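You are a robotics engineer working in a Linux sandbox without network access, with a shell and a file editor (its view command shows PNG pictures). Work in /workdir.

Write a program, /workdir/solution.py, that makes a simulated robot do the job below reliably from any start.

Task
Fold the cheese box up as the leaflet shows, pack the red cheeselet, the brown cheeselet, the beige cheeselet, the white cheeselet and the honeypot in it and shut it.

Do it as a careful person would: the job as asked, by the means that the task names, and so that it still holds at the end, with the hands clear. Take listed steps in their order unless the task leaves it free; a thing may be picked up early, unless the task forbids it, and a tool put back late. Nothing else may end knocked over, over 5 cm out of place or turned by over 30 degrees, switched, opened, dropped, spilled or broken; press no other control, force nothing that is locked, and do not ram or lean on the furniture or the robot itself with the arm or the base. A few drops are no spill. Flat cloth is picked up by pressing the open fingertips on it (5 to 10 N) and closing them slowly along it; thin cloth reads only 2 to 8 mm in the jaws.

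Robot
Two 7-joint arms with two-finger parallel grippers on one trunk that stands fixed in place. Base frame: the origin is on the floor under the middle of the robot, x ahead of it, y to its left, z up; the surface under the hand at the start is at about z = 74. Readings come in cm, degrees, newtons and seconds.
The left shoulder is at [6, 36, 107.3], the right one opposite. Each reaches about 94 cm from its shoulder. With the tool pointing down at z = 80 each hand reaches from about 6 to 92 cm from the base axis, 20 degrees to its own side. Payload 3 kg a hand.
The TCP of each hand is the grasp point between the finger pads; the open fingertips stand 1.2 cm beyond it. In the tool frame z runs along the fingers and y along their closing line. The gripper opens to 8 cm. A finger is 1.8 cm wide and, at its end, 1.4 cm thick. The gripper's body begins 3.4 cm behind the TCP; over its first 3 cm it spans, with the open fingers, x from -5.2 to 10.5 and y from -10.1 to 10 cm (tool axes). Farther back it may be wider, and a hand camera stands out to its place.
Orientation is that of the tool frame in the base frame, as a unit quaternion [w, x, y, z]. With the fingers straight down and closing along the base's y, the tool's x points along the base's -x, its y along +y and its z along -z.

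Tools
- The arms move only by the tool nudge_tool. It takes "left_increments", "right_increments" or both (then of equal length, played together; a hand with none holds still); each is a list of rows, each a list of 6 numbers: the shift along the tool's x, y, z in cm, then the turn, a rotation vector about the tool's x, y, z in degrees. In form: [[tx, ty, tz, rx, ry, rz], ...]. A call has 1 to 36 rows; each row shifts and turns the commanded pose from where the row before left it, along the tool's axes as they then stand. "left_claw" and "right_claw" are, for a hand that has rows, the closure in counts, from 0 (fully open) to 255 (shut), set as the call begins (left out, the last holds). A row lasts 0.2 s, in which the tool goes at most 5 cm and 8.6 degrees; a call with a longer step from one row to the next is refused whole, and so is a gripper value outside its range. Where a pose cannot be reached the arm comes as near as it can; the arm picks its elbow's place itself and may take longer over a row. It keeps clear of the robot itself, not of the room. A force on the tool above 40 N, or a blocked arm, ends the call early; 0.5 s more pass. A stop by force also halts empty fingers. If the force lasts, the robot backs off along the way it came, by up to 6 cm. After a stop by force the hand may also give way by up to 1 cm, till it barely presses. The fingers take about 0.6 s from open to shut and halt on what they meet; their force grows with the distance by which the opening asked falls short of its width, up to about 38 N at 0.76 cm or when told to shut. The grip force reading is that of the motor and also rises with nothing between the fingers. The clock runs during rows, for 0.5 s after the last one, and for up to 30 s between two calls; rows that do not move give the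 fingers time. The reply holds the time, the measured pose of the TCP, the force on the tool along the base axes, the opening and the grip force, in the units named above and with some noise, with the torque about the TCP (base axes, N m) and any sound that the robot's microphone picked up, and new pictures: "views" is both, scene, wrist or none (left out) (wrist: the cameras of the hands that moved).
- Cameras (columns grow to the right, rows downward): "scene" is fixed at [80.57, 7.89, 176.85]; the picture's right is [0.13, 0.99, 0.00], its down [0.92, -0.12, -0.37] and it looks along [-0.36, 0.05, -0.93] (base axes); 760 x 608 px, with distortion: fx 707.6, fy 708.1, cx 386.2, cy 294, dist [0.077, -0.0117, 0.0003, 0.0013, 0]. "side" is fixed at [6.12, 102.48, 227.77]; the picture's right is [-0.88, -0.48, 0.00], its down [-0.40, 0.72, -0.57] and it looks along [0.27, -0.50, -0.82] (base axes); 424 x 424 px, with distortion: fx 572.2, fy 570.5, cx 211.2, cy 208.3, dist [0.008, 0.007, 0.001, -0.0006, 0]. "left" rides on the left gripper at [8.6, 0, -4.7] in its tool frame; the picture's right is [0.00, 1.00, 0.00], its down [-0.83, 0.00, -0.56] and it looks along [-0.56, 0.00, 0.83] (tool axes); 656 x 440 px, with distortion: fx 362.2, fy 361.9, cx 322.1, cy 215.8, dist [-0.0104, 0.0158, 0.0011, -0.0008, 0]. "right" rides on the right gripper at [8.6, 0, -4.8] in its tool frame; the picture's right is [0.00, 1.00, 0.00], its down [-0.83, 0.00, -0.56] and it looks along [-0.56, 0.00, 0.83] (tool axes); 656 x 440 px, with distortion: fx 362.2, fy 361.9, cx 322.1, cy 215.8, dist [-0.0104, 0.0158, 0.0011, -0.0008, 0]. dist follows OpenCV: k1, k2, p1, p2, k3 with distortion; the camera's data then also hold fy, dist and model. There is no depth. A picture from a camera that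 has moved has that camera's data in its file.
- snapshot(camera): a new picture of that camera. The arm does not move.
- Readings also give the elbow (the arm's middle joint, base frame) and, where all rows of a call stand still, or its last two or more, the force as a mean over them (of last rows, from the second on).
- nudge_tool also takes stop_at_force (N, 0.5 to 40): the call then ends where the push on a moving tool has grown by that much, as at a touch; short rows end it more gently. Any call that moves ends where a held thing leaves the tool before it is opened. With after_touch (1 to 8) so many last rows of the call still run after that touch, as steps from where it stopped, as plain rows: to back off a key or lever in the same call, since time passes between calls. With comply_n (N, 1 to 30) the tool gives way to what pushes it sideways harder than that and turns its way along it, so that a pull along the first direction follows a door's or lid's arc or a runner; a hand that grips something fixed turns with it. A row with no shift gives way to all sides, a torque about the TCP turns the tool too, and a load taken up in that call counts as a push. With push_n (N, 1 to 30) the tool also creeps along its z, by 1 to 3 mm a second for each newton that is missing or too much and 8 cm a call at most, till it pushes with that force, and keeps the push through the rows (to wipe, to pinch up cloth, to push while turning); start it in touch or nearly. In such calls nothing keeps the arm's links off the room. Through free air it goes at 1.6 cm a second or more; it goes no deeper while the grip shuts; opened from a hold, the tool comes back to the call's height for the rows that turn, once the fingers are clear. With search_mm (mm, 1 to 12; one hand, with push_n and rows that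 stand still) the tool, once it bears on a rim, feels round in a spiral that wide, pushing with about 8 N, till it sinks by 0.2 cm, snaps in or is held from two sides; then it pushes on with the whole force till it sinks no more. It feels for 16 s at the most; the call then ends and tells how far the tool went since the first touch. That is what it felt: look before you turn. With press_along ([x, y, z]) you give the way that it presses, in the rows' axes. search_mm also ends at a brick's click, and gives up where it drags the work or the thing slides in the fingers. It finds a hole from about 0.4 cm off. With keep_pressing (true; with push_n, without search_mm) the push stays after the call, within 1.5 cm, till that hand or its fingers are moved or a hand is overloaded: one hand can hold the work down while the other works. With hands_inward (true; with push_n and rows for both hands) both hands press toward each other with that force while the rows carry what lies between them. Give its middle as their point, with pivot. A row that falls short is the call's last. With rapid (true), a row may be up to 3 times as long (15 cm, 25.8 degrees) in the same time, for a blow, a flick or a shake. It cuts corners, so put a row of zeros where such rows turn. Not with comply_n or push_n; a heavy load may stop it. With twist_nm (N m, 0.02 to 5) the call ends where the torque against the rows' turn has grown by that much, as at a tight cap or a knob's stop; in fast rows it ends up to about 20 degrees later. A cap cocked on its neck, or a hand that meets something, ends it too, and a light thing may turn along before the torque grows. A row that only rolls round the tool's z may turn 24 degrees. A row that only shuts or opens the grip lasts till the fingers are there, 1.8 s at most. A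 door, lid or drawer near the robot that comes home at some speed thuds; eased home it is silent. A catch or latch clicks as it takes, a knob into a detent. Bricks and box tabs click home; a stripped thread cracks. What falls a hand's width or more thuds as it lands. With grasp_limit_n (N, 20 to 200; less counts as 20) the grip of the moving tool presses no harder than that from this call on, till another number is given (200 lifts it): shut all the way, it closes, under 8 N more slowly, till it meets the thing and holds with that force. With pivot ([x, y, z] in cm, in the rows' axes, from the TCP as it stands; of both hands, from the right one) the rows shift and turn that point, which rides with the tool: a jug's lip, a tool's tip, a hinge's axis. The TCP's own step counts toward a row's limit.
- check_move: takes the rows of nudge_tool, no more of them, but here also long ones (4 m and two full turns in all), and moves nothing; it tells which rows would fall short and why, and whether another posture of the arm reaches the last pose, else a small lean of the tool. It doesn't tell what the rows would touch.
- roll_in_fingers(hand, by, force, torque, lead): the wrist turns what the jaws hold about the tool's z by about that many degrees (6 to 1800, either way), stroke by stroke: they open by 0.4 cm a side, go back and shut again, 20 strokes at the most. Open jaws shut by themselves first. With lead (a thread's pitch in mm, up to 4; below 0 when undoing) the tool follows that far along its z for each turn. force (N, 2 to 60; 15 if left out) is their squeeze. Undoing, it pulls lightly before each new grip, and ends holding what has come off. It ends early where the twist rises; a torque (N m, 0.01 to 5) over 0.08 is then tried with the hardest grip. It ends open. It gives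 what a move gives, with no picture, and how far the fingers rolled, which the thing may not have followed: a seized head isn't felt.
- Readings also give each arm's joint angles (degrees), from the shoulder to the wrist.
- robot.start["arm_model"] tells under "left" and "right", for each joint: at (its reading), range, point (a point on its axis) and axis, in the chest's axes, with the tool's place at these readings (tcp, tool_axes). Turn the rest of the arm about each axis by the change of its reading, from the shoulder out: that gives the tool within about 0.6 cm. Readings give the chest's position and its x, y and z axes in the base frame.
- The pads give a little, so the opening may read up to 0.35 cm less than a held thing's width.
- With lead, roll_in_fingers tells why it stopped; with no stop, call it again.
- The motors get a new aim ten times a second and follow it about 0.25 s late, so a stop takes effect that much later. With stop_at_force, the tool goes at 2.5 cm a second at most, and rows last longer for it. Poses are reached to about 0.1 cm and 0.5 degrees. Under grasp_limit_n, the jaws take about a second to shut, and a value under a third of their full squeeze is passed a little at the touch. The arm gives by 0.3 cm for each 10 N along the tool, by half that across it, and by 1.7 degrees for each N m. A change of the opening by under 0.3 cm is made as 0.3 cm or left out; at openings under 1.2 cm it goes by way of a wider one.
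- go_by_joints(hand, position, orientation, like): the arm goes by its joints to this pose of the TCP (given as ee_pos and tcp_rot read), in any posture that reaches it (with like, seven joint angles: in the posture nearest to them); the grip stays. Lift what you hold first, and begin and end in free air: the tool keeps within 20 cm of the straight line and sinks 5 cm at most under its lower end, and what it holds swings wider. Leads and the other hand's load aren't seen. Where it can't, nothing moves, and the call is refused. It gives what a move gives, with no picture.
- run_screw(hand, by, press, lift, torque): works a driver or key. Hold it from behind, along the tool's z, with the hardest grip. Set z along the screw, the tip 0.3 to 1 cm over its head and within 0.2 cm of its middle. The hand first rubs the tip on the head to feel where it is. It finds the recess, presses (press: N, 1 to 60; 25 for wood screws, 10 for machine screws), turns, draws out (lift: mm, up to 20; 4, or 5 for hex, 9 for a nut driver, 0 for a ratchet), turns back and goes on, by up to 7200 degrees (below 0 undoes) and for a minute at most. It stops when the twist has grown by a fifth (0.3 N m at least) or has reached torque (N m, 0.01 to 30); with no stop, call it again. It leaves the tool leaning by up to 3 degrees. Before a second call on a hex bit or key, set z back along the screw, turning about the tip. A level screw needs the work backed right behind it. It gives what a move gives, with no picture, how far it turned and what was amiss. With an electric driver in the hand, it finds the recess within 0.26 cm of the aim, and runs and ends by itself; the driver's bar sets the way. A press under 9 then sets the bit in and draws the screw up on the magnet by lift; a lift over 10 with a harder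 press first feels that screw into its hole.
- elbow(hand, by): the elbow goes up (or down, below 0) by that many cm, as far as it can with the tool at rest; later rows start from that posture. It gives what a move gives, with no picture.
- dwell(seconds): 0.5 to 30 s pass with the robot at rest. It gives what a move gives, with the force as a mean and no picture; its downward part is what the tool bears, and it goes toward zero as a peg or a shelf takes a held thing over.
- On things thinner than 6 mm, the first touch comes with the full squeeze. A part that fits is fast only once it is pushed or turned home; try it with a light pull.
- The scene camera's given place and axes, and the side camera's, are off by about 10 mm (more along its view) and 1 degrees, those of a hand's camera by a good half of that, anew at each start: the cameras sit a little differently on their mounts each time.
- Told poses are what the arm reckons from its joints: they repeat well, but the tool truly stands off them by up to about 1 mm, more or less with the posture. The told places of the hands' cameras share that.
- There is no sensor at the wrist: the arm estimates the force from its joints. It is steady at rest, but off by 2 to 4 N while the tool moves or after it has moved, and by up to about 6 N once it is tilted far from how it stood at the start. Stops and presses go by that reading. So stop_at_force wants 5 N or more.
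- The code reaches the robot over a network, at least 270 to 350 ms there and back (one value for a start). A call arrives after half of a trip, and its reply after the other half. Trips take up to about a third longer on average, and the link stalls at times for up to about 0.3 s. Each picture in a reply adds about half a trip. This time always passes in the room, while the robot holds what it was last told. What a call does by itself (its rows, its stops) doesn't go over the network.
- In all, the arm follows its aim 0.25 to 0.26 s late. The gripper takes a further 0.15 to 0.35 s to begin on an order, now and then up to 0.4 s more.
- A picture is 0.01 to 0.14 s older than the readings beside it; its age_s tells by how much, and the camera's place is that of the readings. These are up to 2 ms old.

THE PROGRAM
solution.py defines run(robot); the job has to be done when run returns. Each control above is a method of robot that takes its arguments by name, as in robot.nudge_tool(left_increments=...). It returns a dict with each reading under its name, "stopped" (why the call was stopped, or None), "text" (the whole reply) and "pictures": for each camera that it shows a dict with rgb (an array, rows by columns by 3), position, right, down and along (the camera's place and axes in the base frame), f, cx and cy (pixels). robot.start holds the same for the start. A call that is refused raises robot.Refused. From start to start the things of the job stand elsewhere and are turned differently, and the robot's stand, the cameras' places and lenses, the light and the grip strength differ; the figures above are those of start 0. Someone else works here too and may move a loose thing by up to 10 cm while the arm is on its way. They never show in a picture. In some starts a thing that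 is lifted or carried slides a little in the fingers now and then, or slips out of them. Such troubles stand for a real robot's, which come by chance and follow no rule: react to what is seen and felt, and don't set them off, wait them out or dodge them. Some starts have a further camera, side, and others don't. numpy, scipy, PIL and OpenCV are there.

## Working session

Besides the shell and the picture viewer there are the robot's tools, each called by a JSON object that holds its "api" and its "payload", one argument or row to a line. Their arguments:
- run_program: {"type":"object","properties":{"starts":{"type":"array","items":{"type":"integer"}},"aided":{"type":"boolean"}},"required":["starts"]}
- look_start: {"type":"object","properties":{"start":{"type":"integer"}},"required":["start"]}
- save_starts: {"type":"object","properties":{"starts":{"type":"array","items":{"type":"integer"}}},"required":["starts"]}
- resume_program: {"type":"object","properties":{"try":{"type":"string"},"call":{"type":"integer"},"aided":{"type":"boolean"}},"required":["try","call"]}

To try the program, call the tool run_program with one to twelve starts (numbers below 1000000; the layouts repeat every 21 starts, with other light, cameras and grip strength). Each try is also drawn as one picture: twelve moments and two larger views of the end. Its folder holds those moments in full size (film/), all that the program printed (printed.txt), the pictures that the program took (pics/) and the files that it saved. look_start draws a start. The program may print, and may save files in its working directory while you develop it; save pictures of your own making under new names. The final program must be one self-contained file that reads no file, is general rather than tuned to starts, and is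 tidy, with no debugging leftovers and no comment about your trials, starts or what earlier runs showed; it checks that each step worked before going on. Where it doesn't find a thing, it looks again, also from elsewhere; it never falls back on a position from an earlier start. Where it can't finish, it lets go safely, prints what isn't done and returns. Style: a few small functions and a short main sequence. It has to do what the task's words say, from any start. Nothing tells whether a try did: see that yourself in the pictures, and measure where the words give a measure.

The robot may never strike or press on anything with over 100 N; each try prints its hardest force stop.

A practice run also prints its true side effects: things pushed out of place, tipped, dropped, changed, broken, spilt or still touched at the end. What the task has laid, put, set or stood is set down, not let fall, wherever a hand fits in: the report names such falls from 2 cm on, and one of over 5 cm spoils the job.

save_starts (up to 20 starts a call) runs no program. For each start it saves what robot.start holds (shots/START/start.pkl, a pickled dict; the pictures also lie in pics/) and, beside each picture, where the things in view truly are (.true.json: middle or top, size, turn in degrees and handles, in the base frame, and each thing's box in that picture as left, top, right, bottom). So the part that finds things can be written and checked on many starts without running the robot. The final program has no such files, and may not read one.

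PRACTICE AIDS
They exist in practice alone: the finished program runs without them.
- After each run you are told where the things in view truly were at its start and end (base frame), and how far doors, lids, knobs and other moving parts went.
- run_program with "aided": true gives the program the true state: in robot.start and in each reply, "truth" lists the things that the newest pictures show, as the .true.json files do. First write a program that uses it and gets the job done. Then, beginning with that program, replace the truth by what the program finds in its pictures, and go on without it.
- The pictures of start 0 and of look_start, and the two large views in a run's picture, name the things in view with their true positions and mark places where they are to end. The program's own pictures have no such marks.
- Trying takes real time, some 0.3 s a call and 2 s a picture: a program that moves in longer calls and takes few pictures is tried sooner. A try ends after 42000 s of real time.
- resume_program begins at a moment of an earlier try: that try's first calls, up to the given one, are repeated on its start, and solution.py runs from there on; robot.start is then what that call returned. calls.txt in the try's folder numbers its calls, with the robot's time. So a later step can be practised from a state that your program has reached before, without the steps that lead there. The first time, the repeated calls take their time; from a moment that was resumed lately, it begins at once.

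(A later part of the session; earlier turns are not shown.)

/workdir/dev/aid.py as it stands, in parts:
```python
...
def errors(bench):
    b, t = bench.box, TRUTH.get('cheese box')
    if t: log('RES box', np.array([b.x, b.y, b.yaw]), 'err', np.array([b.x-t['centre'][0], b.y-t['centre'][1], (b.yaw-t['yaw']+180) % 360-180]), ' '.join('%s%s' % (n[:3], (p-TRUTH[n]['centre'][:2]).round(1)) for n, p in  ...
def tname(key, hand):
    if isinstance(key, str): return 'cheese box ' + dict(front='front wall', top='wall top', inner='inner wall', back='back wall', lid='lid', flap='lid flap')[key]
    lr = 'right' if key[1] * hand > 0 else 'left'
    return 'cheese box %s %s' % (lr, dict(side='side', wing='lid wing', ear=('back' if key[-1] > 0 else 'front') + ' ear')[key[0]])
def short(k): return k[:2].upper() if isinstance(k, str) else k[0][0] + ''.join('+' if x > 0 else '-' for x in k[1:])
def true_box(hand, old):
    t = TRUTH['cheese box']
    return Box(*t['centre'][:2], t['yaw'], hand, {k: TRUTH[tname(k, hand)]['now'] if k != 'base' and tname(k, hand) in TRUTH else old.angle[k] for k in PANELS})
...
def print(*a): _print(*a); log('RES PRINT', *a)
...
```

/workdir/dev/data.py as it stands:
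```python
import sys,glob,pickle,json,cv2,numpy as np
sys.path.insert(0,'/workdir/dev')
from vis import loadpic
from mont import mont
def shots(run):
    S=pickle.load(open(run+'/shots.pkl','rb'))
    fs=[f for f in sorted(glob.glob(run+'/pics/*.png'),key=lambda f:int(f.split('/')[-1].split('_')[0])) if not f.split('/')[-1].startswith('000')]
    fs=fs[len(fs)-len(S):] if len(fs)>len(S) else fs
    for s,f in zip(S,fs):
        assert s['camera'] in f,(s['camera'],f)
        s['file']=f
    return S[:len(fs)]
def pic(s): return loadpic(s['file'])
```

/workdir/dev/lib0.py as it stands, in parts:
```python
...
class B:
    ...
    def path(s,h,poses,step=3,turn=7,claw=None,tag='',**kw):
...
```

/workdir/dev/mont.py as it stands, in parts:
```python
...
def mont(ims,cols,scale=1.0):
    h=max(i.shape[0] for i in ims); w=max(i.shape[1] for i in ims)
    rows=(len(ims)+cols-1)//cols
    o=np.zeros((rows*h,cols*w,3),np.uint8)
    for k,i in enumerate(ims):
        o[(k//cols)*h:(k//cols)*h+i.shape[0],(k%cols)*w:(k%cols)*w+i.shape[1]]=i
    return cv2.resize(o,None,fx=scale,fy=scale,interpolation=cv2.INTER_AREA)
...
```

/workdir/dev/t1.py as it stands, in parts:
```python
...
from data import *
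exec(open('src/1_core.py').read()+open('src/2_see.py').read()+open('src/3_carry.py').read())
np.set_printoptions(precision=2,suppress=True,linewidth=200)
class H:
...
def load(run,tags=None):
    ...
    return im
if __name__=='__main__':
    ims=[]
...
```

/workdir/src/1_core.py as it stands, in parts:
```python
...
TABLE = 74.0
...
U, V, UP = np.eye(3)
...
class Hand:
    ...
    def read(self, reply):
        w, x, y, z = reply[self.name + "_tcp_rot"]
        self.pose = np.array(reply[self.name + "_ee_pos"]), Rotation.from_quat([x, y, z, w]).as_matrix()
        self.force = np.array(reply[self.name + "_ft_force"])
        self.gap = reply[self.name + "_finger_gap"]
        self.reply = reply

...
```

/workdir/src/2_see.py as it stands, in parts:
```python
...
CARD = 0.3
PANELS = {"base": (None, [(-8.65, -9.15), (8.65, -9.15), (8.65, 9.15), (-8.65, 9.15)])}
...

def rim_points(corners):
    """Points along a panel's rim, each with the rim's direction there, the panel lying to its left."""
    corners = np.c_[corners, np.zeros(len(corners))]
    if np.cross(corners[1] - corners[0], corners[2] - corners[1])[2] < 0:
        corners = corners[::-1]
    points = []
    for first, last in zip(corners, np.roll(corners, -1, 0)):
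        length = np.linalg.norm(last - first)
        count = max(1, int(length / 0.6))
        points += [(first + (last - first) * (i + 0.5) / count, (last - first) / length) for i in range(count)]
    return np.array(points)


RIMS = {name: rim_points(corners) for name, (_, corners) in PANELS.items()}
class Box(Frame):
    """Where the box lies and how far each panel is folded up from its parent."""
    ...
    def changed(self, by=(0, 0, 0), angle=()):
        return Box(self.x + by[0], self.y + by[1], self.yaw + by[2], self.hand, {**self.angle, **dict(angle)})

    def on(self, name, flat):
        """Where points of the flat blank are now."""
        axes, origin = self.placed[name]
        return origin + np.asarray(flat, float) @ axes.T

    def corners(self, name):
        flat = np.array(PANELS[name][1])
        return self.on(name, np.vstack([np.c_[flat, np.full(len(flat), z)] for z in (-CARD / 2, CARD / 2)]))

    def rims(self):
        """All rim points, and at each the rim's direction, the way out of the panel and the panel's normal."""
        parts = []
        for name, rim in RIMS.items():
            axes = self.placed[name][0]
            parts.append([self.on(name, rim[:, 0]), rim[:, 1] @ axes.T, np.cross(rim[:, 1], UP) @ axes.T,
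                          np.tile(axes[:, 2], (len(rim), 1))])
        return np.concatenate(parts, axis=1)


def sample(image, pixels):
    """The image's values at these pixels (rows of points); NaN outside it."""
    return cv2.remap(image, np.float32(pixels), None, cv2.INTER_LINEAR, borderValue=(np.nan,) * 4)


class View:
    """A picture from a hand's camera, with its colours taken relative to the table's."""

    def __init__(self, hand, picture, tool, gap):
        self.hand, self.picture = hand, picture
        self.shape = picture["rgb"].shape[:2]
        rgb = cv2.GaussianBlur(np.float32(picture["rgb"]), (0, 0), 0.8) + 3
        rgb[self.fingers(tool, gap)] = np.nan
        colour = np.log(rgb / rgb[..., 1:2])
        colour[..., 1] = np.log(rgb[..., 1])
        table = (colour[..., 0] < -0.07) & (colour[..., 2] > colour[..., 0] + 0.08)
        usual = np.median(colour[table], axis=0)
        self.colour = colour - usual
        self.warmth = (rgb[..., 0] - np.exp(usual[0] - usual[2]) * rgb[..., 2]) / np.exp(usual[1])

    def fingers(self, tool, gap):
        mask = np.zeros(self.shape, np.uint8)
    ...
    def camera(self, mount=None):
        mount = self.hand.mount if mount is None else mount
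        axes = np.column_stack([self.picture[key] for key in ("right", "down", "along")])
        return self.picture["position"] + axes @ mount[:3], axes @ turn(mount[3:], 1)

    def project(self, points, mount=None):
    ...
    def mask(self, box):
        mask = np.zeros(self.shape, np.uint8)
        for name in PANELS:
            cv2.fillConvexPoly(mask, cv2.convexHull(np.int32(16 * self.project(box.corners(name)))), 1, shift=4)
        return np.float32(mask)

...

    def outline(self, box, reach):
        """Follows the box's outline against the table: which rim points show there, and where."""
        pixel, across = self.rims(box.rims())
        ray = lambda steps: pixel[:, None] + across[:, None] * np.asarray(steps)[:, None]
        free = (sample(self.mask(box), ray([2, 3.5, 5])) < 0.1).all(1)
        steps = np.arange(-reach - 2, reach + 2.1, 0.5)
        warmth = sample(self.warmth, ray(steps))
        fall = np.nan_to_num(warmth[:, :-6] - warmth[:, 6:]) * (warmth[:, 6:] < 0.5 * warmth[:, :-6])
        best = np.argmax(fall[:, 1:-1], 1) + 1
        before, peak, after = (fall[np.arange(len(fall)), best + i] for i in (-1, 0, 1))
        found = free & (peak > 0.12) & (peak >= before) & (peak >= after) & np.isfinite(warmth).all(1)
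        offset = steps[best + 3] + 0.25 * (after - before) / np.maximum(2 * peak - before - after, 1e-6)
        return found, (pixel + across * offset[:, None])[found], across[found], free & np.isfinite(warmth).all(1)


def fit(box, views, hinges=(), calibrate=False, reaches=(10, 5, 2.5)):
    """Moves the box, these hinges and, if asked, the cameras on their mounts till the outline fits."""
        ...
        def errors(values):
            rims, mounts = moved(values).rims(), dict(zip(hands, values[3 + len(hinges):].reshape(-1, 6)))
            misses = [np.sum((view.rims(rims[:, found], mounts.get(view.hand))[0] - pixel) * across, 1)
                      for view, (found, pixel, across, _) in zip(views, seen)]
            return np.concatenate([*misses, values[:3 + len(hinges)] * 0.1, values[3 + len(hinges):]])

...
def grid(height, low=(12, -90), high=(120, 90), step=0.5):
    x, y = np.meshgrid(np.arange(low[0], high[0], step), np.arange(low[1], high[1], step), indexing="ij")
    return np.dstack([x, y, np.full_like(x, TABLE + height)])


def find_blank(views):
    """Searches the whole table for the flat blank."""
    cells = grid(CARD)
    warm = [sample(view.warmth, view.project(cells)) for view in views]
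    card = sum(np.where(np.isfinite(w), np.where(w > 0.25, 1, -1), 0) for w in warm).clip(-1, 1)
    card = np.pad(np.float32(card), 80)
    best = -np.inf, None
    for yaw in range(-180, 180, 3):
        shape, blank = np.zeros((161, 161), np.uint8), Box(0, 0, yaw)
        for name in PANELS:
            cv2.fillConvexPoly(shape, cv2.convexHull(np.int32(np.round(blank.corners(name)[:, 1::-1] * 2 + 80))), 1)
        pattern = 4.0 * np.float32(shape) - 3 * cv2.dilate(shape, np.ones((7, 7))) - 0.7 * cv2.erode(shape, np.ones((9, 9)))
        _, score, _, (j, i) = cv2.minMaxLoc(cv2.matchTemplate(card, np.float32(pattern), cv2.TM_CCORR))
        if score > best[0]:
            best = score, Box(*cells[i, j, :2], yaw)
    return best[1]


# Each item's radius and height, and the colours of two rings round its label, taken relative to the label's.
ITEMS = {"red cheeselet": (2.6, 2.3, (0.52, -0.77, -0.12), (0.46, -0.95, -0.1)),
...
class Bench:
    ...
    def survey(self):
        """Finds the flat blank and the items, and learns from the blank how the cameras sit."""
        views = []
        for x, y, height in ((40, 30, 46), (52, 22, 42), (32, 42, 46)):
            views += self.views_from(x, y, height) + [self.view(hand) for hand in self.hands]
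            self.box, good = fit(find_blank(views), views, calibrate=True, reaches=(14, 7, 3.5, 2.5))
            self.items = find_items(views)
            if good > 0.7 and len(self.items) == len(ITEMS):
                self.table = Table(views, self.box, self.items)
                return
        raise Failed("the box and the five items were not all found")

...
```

View /workdir/dev/v.png

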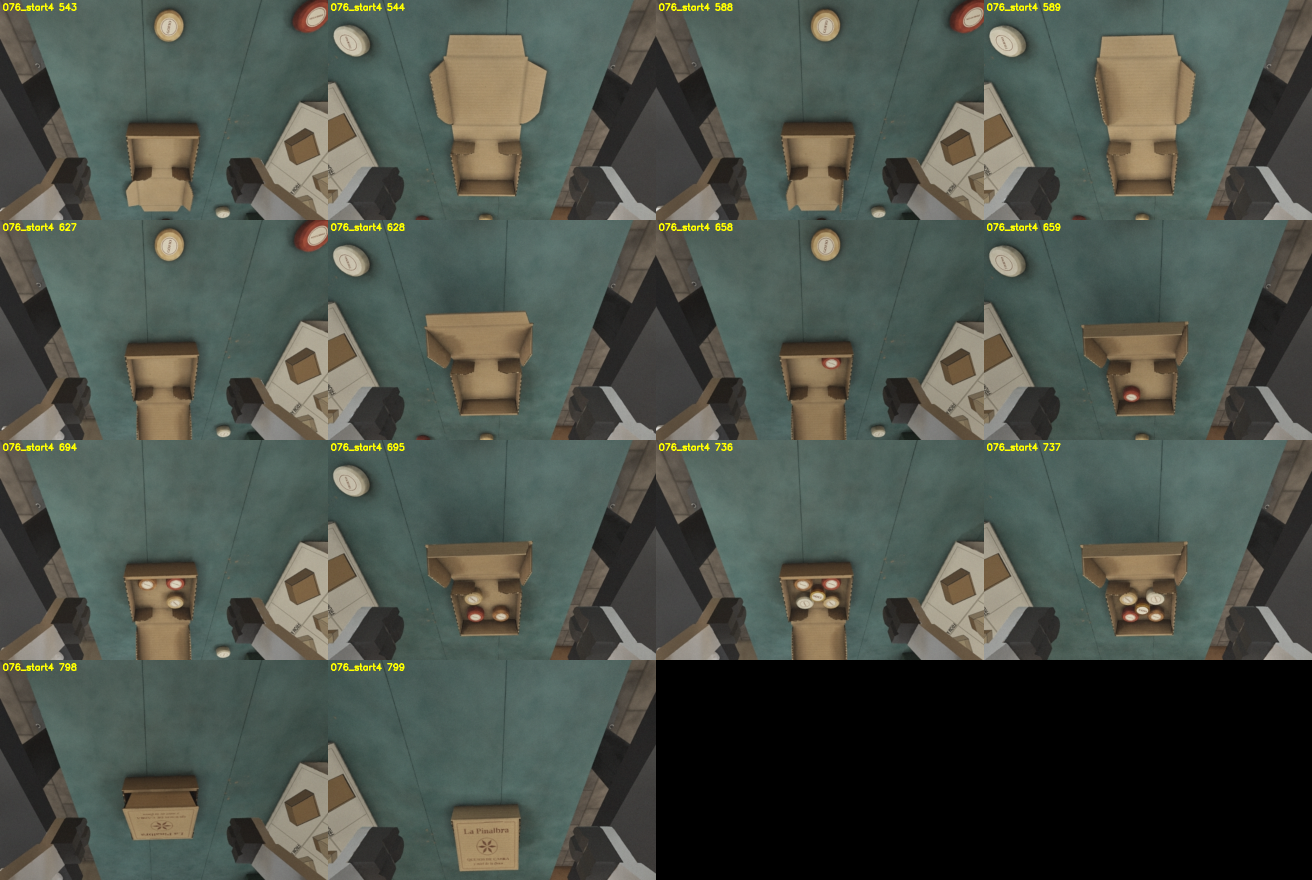

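```bash
cd /workdir && python3 - <<'E'
import re
s=open('src/2_see.py').read()

s=s.replace('''def sample(image, pixels):''','''def branch(hinges):
    """These panels and all that hang on them, parents first."""
    names = []
    for name, (parent, _) in PANELS.items():
        if name in hinges or parent in names:
            names.append(name)
    return names


def sample(image, pixels):''')

s=s.replace('''        return np.concatenate(parts, axis=1)

''','''        return np.concatenate(parts, axis=1)

    def hides(self, points, eye):
        """Which of these points lie behind a panel, seen from the eye."""
        hidden = np.zeros(len(points), bool)
        for name, (axes, origin) in self.placed.items():
            ends, start = (points - origin) @ axes, (eye - origin) @ axes
            crossing = ends + (start - ends) * ends[:, 2:] / (ends[:, 2:] - start[2] + 1e-9)
            out = np.cross(RIMS[name][:, 1], UP)
            inside = (crossing @ out.T < np.sum(out * RIMS[name][:, 0], 1)).all(1)
            hidden |= inside & (ends[:, 2] * np.sign(start[2]) < -0.05)
        return hidden

''',1)

s=s.replace('''        self.warmth = (rgb[..., 0] - np.exp(usual[0] - usual[2]) * rgb[..., 2]) / np.exp(usual[1])
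''','''        self.warmth = (rgb[..., 0] - np.exp(usual[0] - usual[2]) * rgb[..., 2]) / np.exp(usual[1])
        self.card = np.nan_to_num(np.clip(6 * self.colour[..., 0] - 1.3, -1, 1))
''')

s=s.replace('''    def outline(self, box, reach):''','''    def agreement(self, box):
        """How well the box's silhouette covers the card in the picture, and its rims lie on steps in brightness."""
        rims = box.rims()
        pixel, across = self.rims(rims[:, ~box.hides(rims[0], self.camera()[0])])
        inside, outside = sample(self.colour[..., 1], pixel + np.multiply.outer([-2, 2], across))
        return np.sum(self.mask(box) * self.card) / 40 + np.nansum(np.minimum(np.abs(inside - outside) / 0.3, 1) - 0.4)

    def outline(self, box, reach):''')

a=s.index('def find_blank(views):'); b=s.index('# Each item\'s radius')
s=s[:a]+'''def locate(box, views, turns):
    """Searches the whole table for the box's silhouette, turned by one of these angles."""
    cells, best = grid(CARD), (-np.inf, box)
    cards = [np.pad(np.nan_to_num(sample(view.card, view.project(cells))), 100) for view in views]
    for turned in (box.changed((0, 0, angle)) for angle in turns):
        scores = 0
        for view, card in zip(views, cards):
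            shape, eye = np.zeros((201, 201), np.uint8), view.camera()[0]
            for name in PANELS:
                rays = turned.corners(name) - eye
                shadow = eye + rays * (TABLE + CARD - eye[2]) / rays[:, 2:] - box.origin
                cv2.fillConvexPoly(shape, cv2.convexHull(np.int32(np.round(shadow[:, 1::-1] * 2 + 100))), 1)
            pattern = 4.0 * shape - 3 * cv2.dilate(shape, np.ones((7, 7))) - 0.7 * cv2.erode(shape, np.ones((9, 9)))
            scores += cv2.matchTemplate(card, np.float32(pattern), cv2.TM_CCORR)
        _, score, _, (j, i) = cv2.minMaxLoc(scores)
        if score > best[0]:
            best = score, Box(*cells[i, j, :2], turned.yaw, box.hand, box.angle)
    return best[1]


def agreement(box, views):
    return sum(view.agreement(box) for view in views)


def unfold(box, views, hinges):
    """Tries each of these hinges at all angles, and keeps the one that agrees best with the pictures."""
    for name in hinges:
        start = box.angle[name]
        best = lambda angles: max(angles, key=lambda angle: agreement(box.changed(angle={name: angle}), views) - 0.03 * abs(angle - start))
        rough = best([start, *range(-24, 125, 4)])
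        box = box.changed(angle={name: best(rough + np.arange(-2, 2.1))})
    return box


def follow(box, views, hinges):
    """Finds the box again after a step that was to bring these hinges to these angles."""
    guesses = [box, box.changed(angle=hinges)] if hinges else [box]
    turns = range(-45, 46, 3) if not hinges else range(-8, 9, 2)
    found = []
    for guess in guesses:
        guess = fit(locate(locate(guess, views, turns), views, [0]), views, reaches=(8, 4))[0]
        found.append(fit(unfold(guess, views, branch(hinges)), views, branch(hinges), reaches=(4, 2.5)))
    return max(found, key=lambda result: agreement(result[0], views))


'''+s[b:]
s=s.replace("fit(find_blank(views), views, calibrate=True","fit(locate(Box(52, 0, 0), views, range(-180, 180, 3)), views, calibrate=True")
open('src/2_see.py','w').write(s)
E
cat > dev/t13.py <<'E'
# sequential offline evaluation of follow() on recorded runs
import sys,time; sys.path.insert(0,'dev')
from t1 import *
src=open('dev/aid.py').read()
exec(src[src.index('def tname'):src.index('def true_box')])
GUESS={'front':20,'back':32,'flap':48}
def looks(run):
    S=shots(run); ST=pickle.load(open(run+'/states.pkl','rb')); out=[]
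    for a,b in zip(S,S[1:]):
        if 'before' in a and 'before' in b and a['tag']==b['tag'] and b['n'] in ST and a['camera']=='left':
            out.append((b['n'],a,b,ST[b['n']]))
    return out
def mkviews(a,b):
    vs=[]
    for s in (a,b):
        h=H(s['camera']); h.mount=s['mount']; vs.append(View(h,pic(s),s['tool'],s['gap']))
    return vs
def truth(a,b,st):
    T={t['name']:t for s in (a,b) for t in s['truth']}
    x,y,yaw,hand,ang=st['box']; t=T.get('cheese box')
    known={k:T[tname(k,hand)]['now'] for k in PANELS if k!='base' and tname(k,hand) in T}
    return Box(*(t['centre'][:2] if t else (x,y)),t['yaw'] if t else yaw,hand,{**ang,**known}),known
def expected(hinges,box):
    if isinstance(hinges,dict): return hinges
    if len(hinges)==3: return {h:90 for h in hinges}
    out={}
    for h in hinges:
        a=box.angle[h]; k=h if isinstance(h,str) else h[0]
        if k in('side','wing'): out[h]=14 if a<14 else 45 if a<45 else 83
        elif k=='ear': out[h]=62 if h[2]<0 else 25 if a<25 else 88
        else: out[h]=dict(front=13,back=28,flap=42)[h]
    return out
def overlay(v,box,scale=2):
    im=cv2.resize(v.picture['rgb'][:,:,::-1],None,fx=scale,fy=scale,interpolation=cv2.INTER_CUBIC)
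    r=box.rims(); p,_=v.rims(r[:,~box.hides(r[0],v.camera()[0])])
    for q in p: cv2.circle(im,tuple(np.int32((q*scale+0.5)*16)),14,(0,255,0),-1,cv2.LINE_AA,4)
    c=np.int32(np.clip((p.min(0)+p.max(0))/2,[130,130],[526,310])*scale)
    return im[c[1]-130*scale:c[1]+130*scale,c[0]-130*scale:c[0]+130*scale]
if __name__=='__main__':
  for run in sys.argv[1:]:
    run=glob.glob('runs/'+run)[0]; L=looks(run); box=None; print('==',run); res={}
    for n,a,b,st in L:
        t,known=truth(a,b,st); hinges=a['tag'][1]
        if box is None: box=Box(*a['before'])
        vs=mkviews(a,b); t0=time.time(); old=box
        box,good=follow(box,vs,expected(hinges,box)); res[n]=(box.x,box.y,box.yaw,box.hand,box.angle)
        e=np.array([box.x-t.x,box.y-t.y,(box.yaw-t.yaw+180)%360-180])
        print(n,'' if np.all(abs(e)<[.25,.25,.6]) else e.round(1),'q%.2f'%good,' '.join('%s%s%.0f/%.0f'%(short(k),'=' if k in known else '~',t.angle[k],box.angle[k]) for k in PANELS if k in hinges or (k in branch(hinges) and abs(box.angle[k]-t.angle[k])>4)),end='; ',flush=True)
    print('%.1fs'%(time.time()-t0)); pickle.dump(res,open('dev/f_%s.pkl'%run[5:],'wb'))
E
export OMP_NUM_THREADS=1; time (python3 dev/t13.py 076_start4 > /tmp/a.txt 2>&1 & python3 dev/t13.py 076_start17 > /tmp/b.txt 2>&1; wait); cat /tmp/a.txt /tmp/b.txt
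```

```text
== runs/076_start4
32  q0.96 ; 50  q0.96 ; 68  q0.96 ; 86  q0.98 ; 98  q0.98 ; 109  q0.98 ; 120  q0.98 ; 148 [ 0.   0.1 -0.8] q0.70 s-~20/20; 176 [0.1 0.3 0.8] q0.65 s+~20/14; 198  q0.77 s+~62/61; 221  q0.83 s+~86/89; 243  q0.91 s-~62/55; 266  q0.91 s-~86/89; 290  q0.98 e++~47/48; 311  q0.82 e+-=75/50; 335  q0.82 e-+~47/47; 356  q0.65 e--=74/55; 383  q0.67 FR=19/21 TO=0/-5; 424  q0.88 FR=89/91 TO=90/115 IN=89/66; 447  q0.87 e-+~97/94; 470  q0.87 e++~97/97; 496  q0.88 w+=21/21; 522  q0.88 w-=21/18; 544  q0.86 w+=56/55; 567  q0.88 w+=93/92; 589  q0.88 w-=54/54; 612  q0.87 w-=93/93; 628  q0.85 BA~34/34; 641  q0.75 FL=47/20; 659  q0.76 ; 677  q0.77 ; 695  q0.75 ; 716  q0.76 ; 737  q0.76 ; 768  q0.85 BA=86/87 LI=81/81 FL=88/37 w-~93/84 w+~93/72; 799  q0.85 BA~88/86 LI=81/81 FL=88/87 w-=92/86 w+=92/71; 817 [-0.   0.   0.6] q0.85 BA~88/87 LI=81/81 FL=88/88 w-=92/86 w+=92/71; 9.9s
== runs/076_start17
32  q0.98 ; 50  q0.98 ; 62  q0.98 ; 73  q0.98 ; 84  q0.98 ; 112  q0.70 s-~20/18; 140 [0.1 0.3 0.6] q0.63 s+~20/21; 162  q0.89 s+~62/61; 185  q0.92 s+~86/89; 207  q0.93 s-~62/58; 230  q0.92 s-~86/89; 254  q0.98 e++~47/49; 275  q0.82 e+-=76/57; 299  q0.80 e-+~47/47; 320  q0.67 e--=74/52; 347  q0.66 FR=12/18 TO=-1/-14; 374  q0.67 FR=21/26 TO=1/-24 IN=1/21; 415  q0.83 FR=89/90 TO=89/103 IN=90/77; 438  q0.83 e-+~97/98; 461  q0.82 e++~97/92; 487  q0.80 w+=21/21; 513  q0.83 w-=21/21; 535  q0.84 w+=50/50; 558  q0.84 w+=90/90; 580  q0.84 w-=53/53; 603  q0.81 w-=88/88; 619  q0.75 BA~34/33; 632 [ 0.1 -0.4  0.3] q0.67 FL=47/30; 650 [ 0.  -0.4  0.3] q0.64 ; 668 [-0.  -0.4  0.3] q0.67 ; 686 [-0.  -0.5  0.3] q0.66 ; 707 [ 0.  -0.4  0.2] q0.66 ; 725 [-0.  -0.5  0.3] q0.66 ; 739 [ 0.  -0.4  0.2] q0.67 ; 760 [ 0.  -0.4  0.3] q0.64 ; 792  q0.81 BA=88/88 LI=95/97 FL=85/73 w-~88/68 w+~90/72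; 7.8s
real	2m3.164s
user	3m49.672s
sys	0m0.376s
```

```bash
cd /workdir && cat > dev/t14.py <<'E'
# overlays: run n [n..] : truth (top) and estimate
import sys; sys.path.insert(0,'dev')
from t13 import *
ims=[]
for x in sys.argv[1:]:
    if 'start' in x:
        run=glob.glob('runs/'+x)[0]; L={l[0]:l for l in looks(run)}; R=pickle.load(open('dev/f_%s.pkl'%run[5:],'rb')); continue
    n,a,b,st=L[int(x)]; vs=mkviews(a,b); t,_=truth(a,b,st)
    for box,lab in ((t,'true'),(Box(*R[n]),'est')):
        for v in vs:
            im=overlay(v,box); cv2.putText(im,'%s %d %.0f'%(lab,n,v.agreement(box)),(5,20),0,0.7,(0,255,255),2); ims.append(im)
cv2.imwrite('dev/v.png',mont(ims,4,0.85))
E
python3 dev/t14.py 076_start4 176 356 641
```

```text
(no output)
```

View /workdir/dev/v.png

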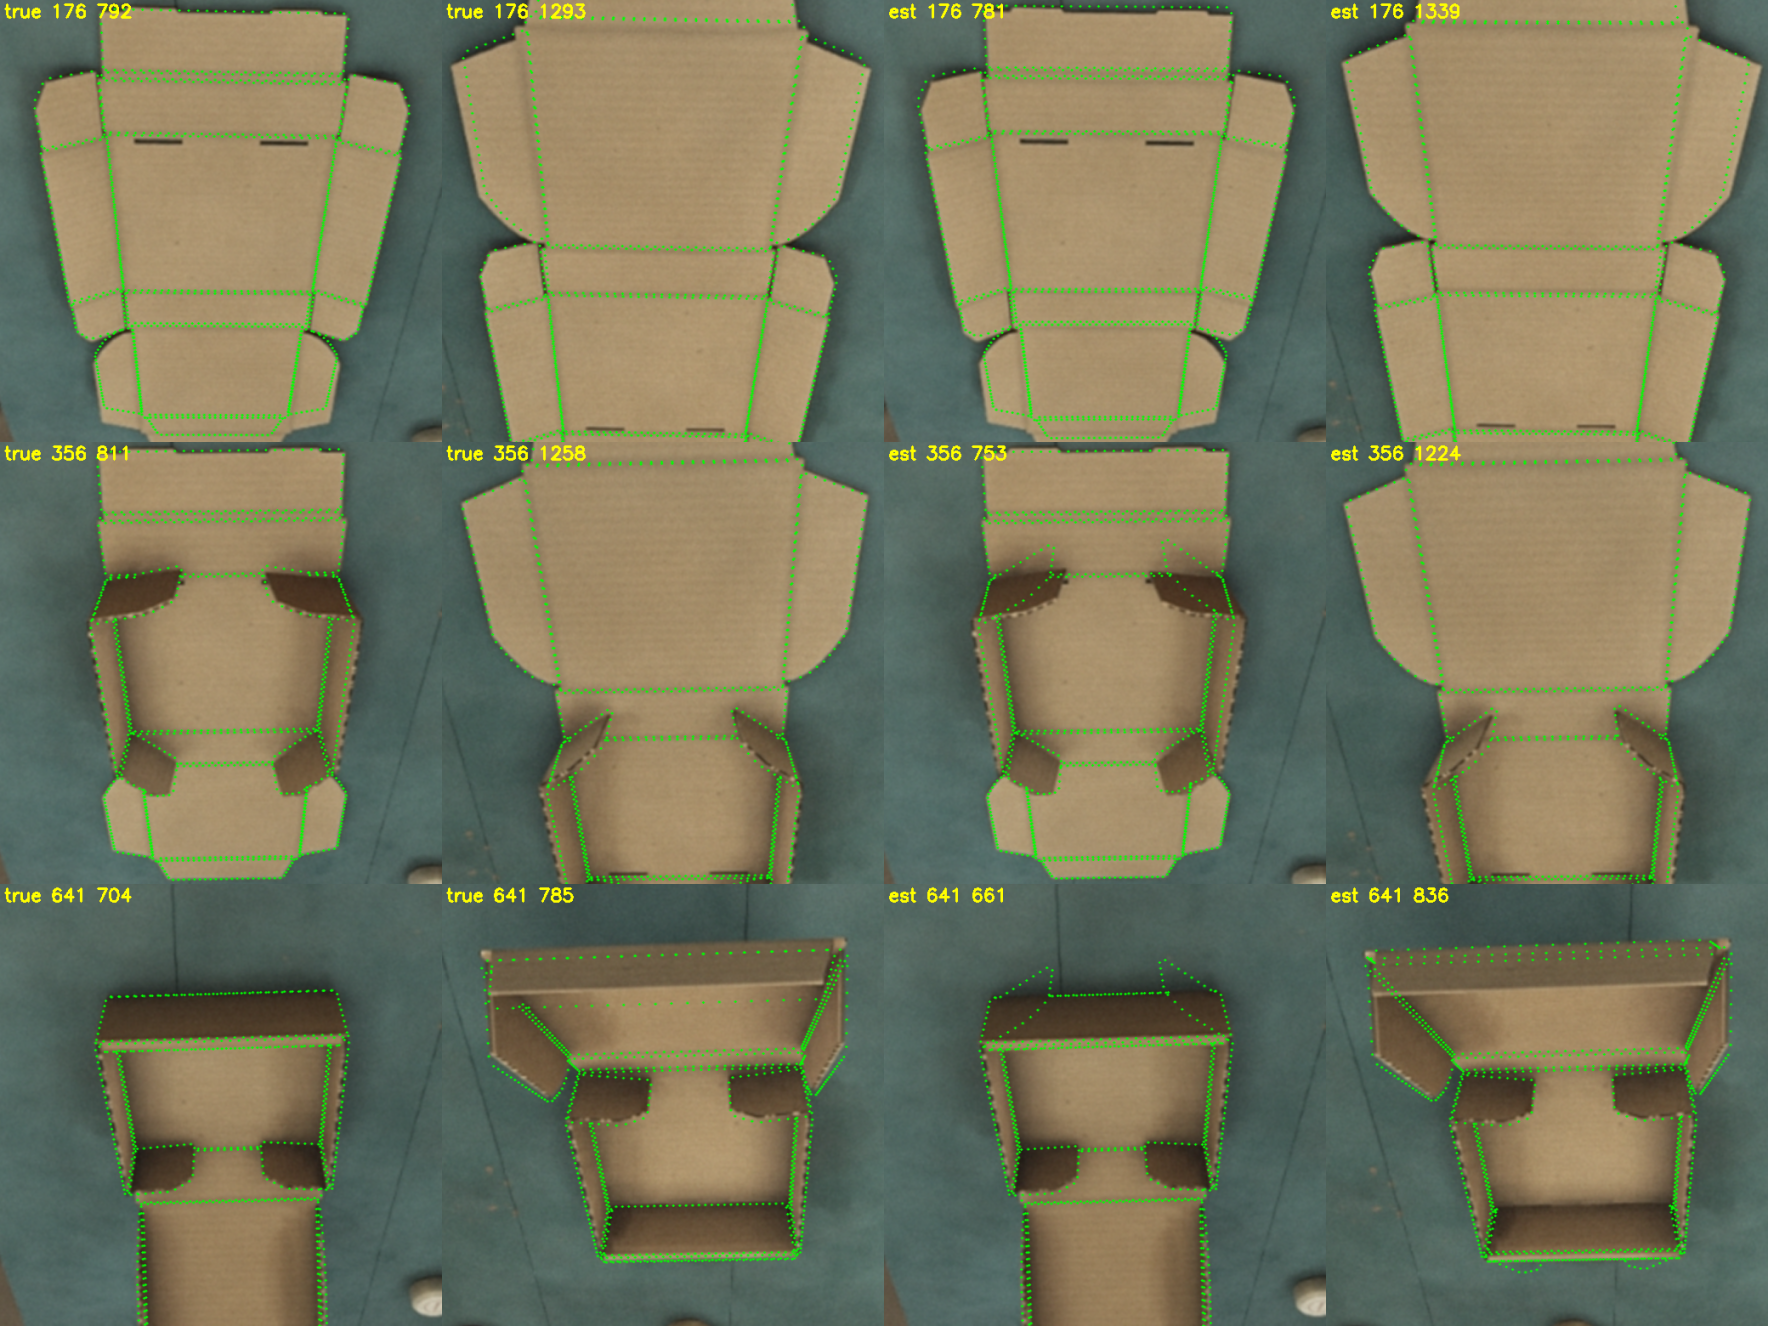

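```bash
cd /workdir && python3 - <<'E'
s=open('src/2_see.py').read()
a=s.index('def unfold('); b=s.index('# Each item\'s radius')
s=s[:a]+'''def swing(box, views, name):
    """Tries this hinge at all angles, and keeps the one that agrees best with the pictures."""
    start = box.angle[name]
    score = lambda angle: agreement(box.changed(angle={name: angle}), views) - 0.05 * abs(angle - start)
    rough = max([start, *range(-24, 125, 4)], key=score)
    return box.changed(angle={name: max(rough + np.arange(-2, 2.1), key=score)})


def follow(box, views, hinges):
    """Finds the box again after a step that was to bring these hinges to these angles."""
    turns = range(-8, 9, 2) if hinges else range(-45, 46, 3)
    guesses = [locate(locate(guess, views, turns), views, [0]) for guess in (box, box.changed(angle=hinges))]
    box = max((fit(guess, views, LOOSE, reaches=(8, 4))[0] for guess in guesses), key=lambda guess: agreement(guess, views))
    for name in branch(hinges):
        box = swing(box, views, name)
    return fit(box, views, LOOSE, reaches=(4, 2.5))


'''+s[b:]
s=s.replace('''def rim_points(corners):''','''LOOSE = ["back", "lid", "flap", "front", *product(("side", "wing"), (-1, 1))]      # these show in the outline


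def rim_points(corners):''').replace('''29.1))]


LOOSE''','''29.1))]
LOOSE''')
s=s.replace("values[:3 + len(hinges)] * 0.1,","values[:3] * 0.1, values[3:3 + len(hinges)] * 0.2,")
open('src/2_see.py','w').write(s)

s=open('dev/t13.py').read()
s=s.replace('''    return Box(*(t['centre'][:2] if t else (x,y)),t['yaw'] if t else yaw,hand,{**ang,**known}),known''','''    box=Box(*(t['centre'][:2] if t else (x,y)),t['yaw'] if t else yaw,hand,{**ang,**known})
    def mid(b,k): c=np.array(PANELS[k][1]); return b.on(k,[*(c.min(0)+c.max(0))/2,0])
    for k,child in [(('side',s),('ear',s,-1)) for s in (-1,1)]+[('back','flap')]:
        if k not in known and child in known and t:
            c=np.array(T[tname(child,hand)]['centre'])
            known[k]=min(np.arange(-5,120,0.5),key=lambda x:np.linalg.norm(mid(box.changed(angle={k:x}),child)-c))
            box=box.changed(angle={k:known[k]})
    return box,known''')
s=s.replace("if k in hinges or (k in branch(hinges) and abs(box.angle[k]-t.angle[k])>4)","if k in hinges or (abs(box.angle[k]-t.angle[k])>4 and abs(box.angle[k]-t.angle[k]-last.get(k,0))>4)")
s=s.replace("end='; ',flush=True)","end='; ',flush=True); last={k:box.angle[k]-t.angle[k] for k in PANELS}").replace("res={}","res={}; last={}")
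open('dev/t13.py','w').write(s)
E
export OMP_NUM_THREADS=1; time (python3 dev/t13.py 076_start4 076_start0 076_start3 > /tmp/a.txt 2>&1 & python3 dev/t13.py 076_start17 076_start19 076_start5 > /tmp/b.txt 2>&1; wait); cat /tmp/a.txt /tmp/b.txt | sed -E 's/[0-9]+  q0.9[0-9] ; //g'
```

```text
== runs/076_start4
148  q0.98 s-=20/18; 176  q0.98 s+=20/18; 198  q0.96 s+=60/61; 221  q0.97 s+=88/89; 243  q0.97 s-=52/55; 266  q0.97 s-=90/89; 290  q0.97 e++~47/47; 311  q0.97 e+-=75/77; 335  q0.98 e-+~47/48; 356  q0.98 e--=74/74; 383  q1.00 FR=19/18; 424  q0.95 FR=89/91 TO=90/92 IN=89/80 e--=90/74 e+-=90/77; 447  q0.94 e-+~97/98; 470  q0.95 e++~97/98; 496  q0.95 w+=21/20; 522  q0.95 w-=21/16; 544  q0.95 w+=56/56; 567  q0.95 w+=93/92; 589  q0.94 w-=54/53; 612  q0.93 w-=93/93; 628  q0.94 BA=34/34; 641  q0.94 FL=47/44; 768  q0.90 FR=89/84 IN=87/80 BA=86/86 LI=81/82 FL=88/38 e-+=89/98 w-~93/81; 799  q0.93 BA=86/87 LI=81/80 FL=88/80 w+=92/74; 817  q0.92 BA=86/88 LI=81/80 FL=88/84; 3.6s
== runs/076_start0
32  q1.00 ; 43  q1.00 ; 61  q1.00 ; 79  q1.00 ; 90  q1.00 ; 101 [-0.1  0.1 -0.6] q0.95 ; 162  q0.97 s-=22/22; 190  q0.96 s+=18/17; 212  q0.95 s+=62/60; 235 [-0.1  0.1 -0.6] q0.96 s-~20/29 s+=92/88; 257  q0.96 s-=54/53; 280  q0.93 s-=88/87 e-+~-13/-5; 304  q0.94 e++~47/49; 325  q0.94 e+-=74/76; 349  q0.96 e-+~47/46; 370  q0.97 e--=75/76; 397  q0.98 FR=18/18; 438  q0.97 FR=89/89 TO=88/88 IN=91/83 e--=90/76 e+-=90/76; 461  q0.96 e-+~97/97; 484  q0.95 e++~97/98; 510  q0.96 w+=21/18; 536  q0.95 w-=22/19; 558  q0.95 w+=50/48; 581  q0.92 w+=89/89; 603  q0.94 w-=53/52; 626  q0.93 w-=92/91; 642  q0.92 BA=34/33; 655  q0.92 FL=47/43; 787  q0.85 BA=88/87 LI=95/94 FL=85/12 e++=89/98 w+~89/80; 3.9s
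== runs/076_start3
130  q0.98 s-=20/16; 158  q0.98 s+=18/18; 180  q0.98 s+=62/61; 203  q0.96 s+=87/88; 225  q0.95 s-=54/55; 248  q0.95 s-=90/90; 272  q0.96 e++~47/47; 293  q0.98 e+-=77/78; 317  q0.98 e-+~47/46; 338  q0.98 e--=73/73; 365  q0.99 FR=19/19; 406  q0.89 FR=89/90 TO=88/93 IN=91/81 e--=90/73 e+-=90/78; 429  q0.87 e-+~97/96; 452  q0.86 e++~97/97; 478  q0.89 w+=22/19; 504  q0.89 w-=20/17; 526  q0.88 w+=57/56; 549  q0.89 w+=92/91; 571  q0.87 w-=53/52; 594 [ 0.1  0.1 -0.6] q0.86 w-=89/89; 610  q0.78 BA=34/39 LI=-1/-8 w+=92/97; 623 [ 0.1  0.3 -0.4] q0.86 FL=47/45; 637 [ 0.1  0.4 -0.5] q0.84 ; 655 [ 0.   0.3 -0.4] q0.86 ; 673 [ 0.   0.3 -0.4] q0.86 ; 687 [ 0.1  0.4 -0.4] q0.84 ; 705  q0.86 ; 719 [ 0.   0.3 -0.6] q0.86 ; 740 [ 0.   0.3 -0.6] q0.87 ; 758  q0.86 ; 789 [-0.   0.5 -0.5] q0.60 FR=89/121 BA=50/42 LI=52/62 FL=47/62; 812  q0.81 BA=29/27 LI=50/52 FL=68/66; 834  q0.74 BA=14/13 LI=46/47 FL=68/67 w+=92/96; 3.6s
== runs/076_start17
112  q0.98 s-=17/15 e-+~0/5; 140  q0.97 s+=20/20; 162  q0.97 s+=58/61; 185  q0.97 s+=90/89; 207  q0.98 s-=58/57; 230  q0.97 s-=86/89; 254  q0.97 e++~47/46; 275  q0.98 e+-=76/79; 299  q0.97 e-+~47/47; 320  q0.98 e--=74/76; 347  q1.00 FR=12/11; 374  q0.99 FR=21/23; 415  q0.92 FR=89/91 TO=89/92 IN=90/78 e--=90/76 e+-=90/79; 438  q0.91 e-+~97/97; 461  q0.88 e++~97/95; 487  q0.88 w+=21/20; 513  q0.90 w-=21/19; 535  q0.91 w+=50/50; 558  q0.92 w+=90/90; 580  q0.92 w-=53/53; 603  q0.87 w-=88/88; 619  q0.84 BA=34/32; 632  q0.84 FL=47/44; 650 [0.  0.3 0.3] q0.85 ; 668  q0.85 ; 686  q0.86 ; 707 [-0.   0.3  0.3] q0.85 ; 725 [0.  0.3 0.3] q0.84 ; 739  q0.85 ; 760 [0.  0.3 0.3] q0.85 ; 792  q0.85 BA=88/88 LI=95/96 FL=85/72 w-~88/69 e++=89/95 w+~90/72; 4.2s
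== runs/076_start19
58  q0.87 ; 120  q0.96 s-=17/14; 148  q0.93 s+=20/19; 170  q0.92 s+=56/58; 193  q0.93 s+=88/89; 215  q0.93 s-=55/57; 238  q0.95 s-=88/90; 262  q0.94 e++~47/49; 283  q0.95 e+-=75/73; 307  q0.92 e-+~47/46; 328  q0.94 e--=74/74; 355  q0.92 FR=20/19; 396  q0.87 FR=89/88 TO=88/96 IN=92/90 e--=90/74 e+-=90/73; 419  q0.93 e-+~97/100; 442  q0.93 e++~97/97; 468  q0.90 w+=22/21; 494  q0.91 w-=22/17; 516  q0.93 w+=55/55; 539 [-0.3  0.  -0.3] q0.92 w+=90/89; 561  q0.94 w-=52/51; 584  q0.92 w-=90/90; 600 [-0.2 -0.3 -0.3] q0.94 BA=34/33; 613  q0.94 FL=47/41; 798  q0.93 BA=88/90 LI=95/93 FL=85/66; 3.5s
== runs/076_start5
136  q0.97 s-=20/16; 163  q0.97 s+=1/3; 191  q0.94 s+=18/21; 213  q0.94 s+=60/61; 236  q0.94 s+=88/89; 258  q0.95 s-=55/53; 281  q0.91 s-=91/88; 305  q0.92 e++~47/46; 326  q0.91 e+-=75/77; 350  q0.92 e-+~47/47; 371  q0.97 e--=75/74; 398  q0.99 FR=18/18; 439  q0.82 FR=89/91 TO=92/64 IN=87/90 e--=90/74 e+-=90/77; 462  q0.86 e-+~97/96; 485  q0.85 e++~97/94; 511 [-0.2 -0.1  0.8] q0.87 w+=23/21; 537  q0.86 w-=22/18; 559 [-0.1 -0.1  0.6] q0.88 w+=57/56; 582  q0.75 w+=93/99; 604  q0.85 w-=56/54; 627  q0.83 w-=94/94; 643  q0.78 BA=34/32; 656  q0.81 FL=47/45; 674  q0.83 ; 692 [-0.1  0.1  0.6] q0.82 ; 710  q0.82 ; 732  q0.82 ; 753  q0.81 ; 785  q0.80 BA=88/89 LI~87/91 FL=85/32 e-+=89/96 w-~94/75 e++=89/94 w+~93/70; 794 [-0.3 -0.1  0.3] q0.81 BA=88/90 LI~90/91 FL=85/32; 803  q0.79 BA=88/89 LI~90/92 FL=85/16 w-~94/126; 812  q0.80 BA=88/89 LI~90/93 FL=85/13 w-~94/74 w+~93/77; 3.3s
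real	5m27.252s
user	10m42.521s
sys	0m0.393s
```

```bash
cd /workdir && python3 dev/t14.py 076_start5 439 582 076_start3 789 && python3 - <<'E'
import pickle
S=pickle.load(open('/workdir/runs/076_start5/shots.pkl','rb'))
print(S[20]['reply'].keys()); print(S[20]['reply']['text'][:600])
E
grep -h heard runs/076_*/log.txt | cut -c1-20,150-400
```

```text
dict_keys(['stopped', 'text', 'taken'])
taken
#427 t942 R 17 tip [ stopped in row 17 (right hand): the force on the tool changed by as much as was asked; the commanded pose now  ['heard: click, click']
#404 t885 L 17 tip [ stopped in row 16 (left hand): the force on the tool changed by as much as was asked; the commanded pose now l ['heard: click, click']
#385 t894 R 17 tip [ stopped in row 17 (right hand): the force on the tool changed by as much as was asked; the commanded pose now  ['heard: click, click']
#395 t876 L 17 tip [ stopped in row 17 (left hand): the force on the tool changed by as much as was asked; the commanded pose now l ['heard: click, click']
#413 t884 L 17 tip [ed in row 17 (left hand): the force on the tool changed by as much as was asked; the commanded pose now l ['heard: click, click']
#428 t894 L 17 tip [TOP stopped in row 17 (left hand): the force on the tool changed by as much as was asked; the commanded pose now l ['heard: click, click']
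```

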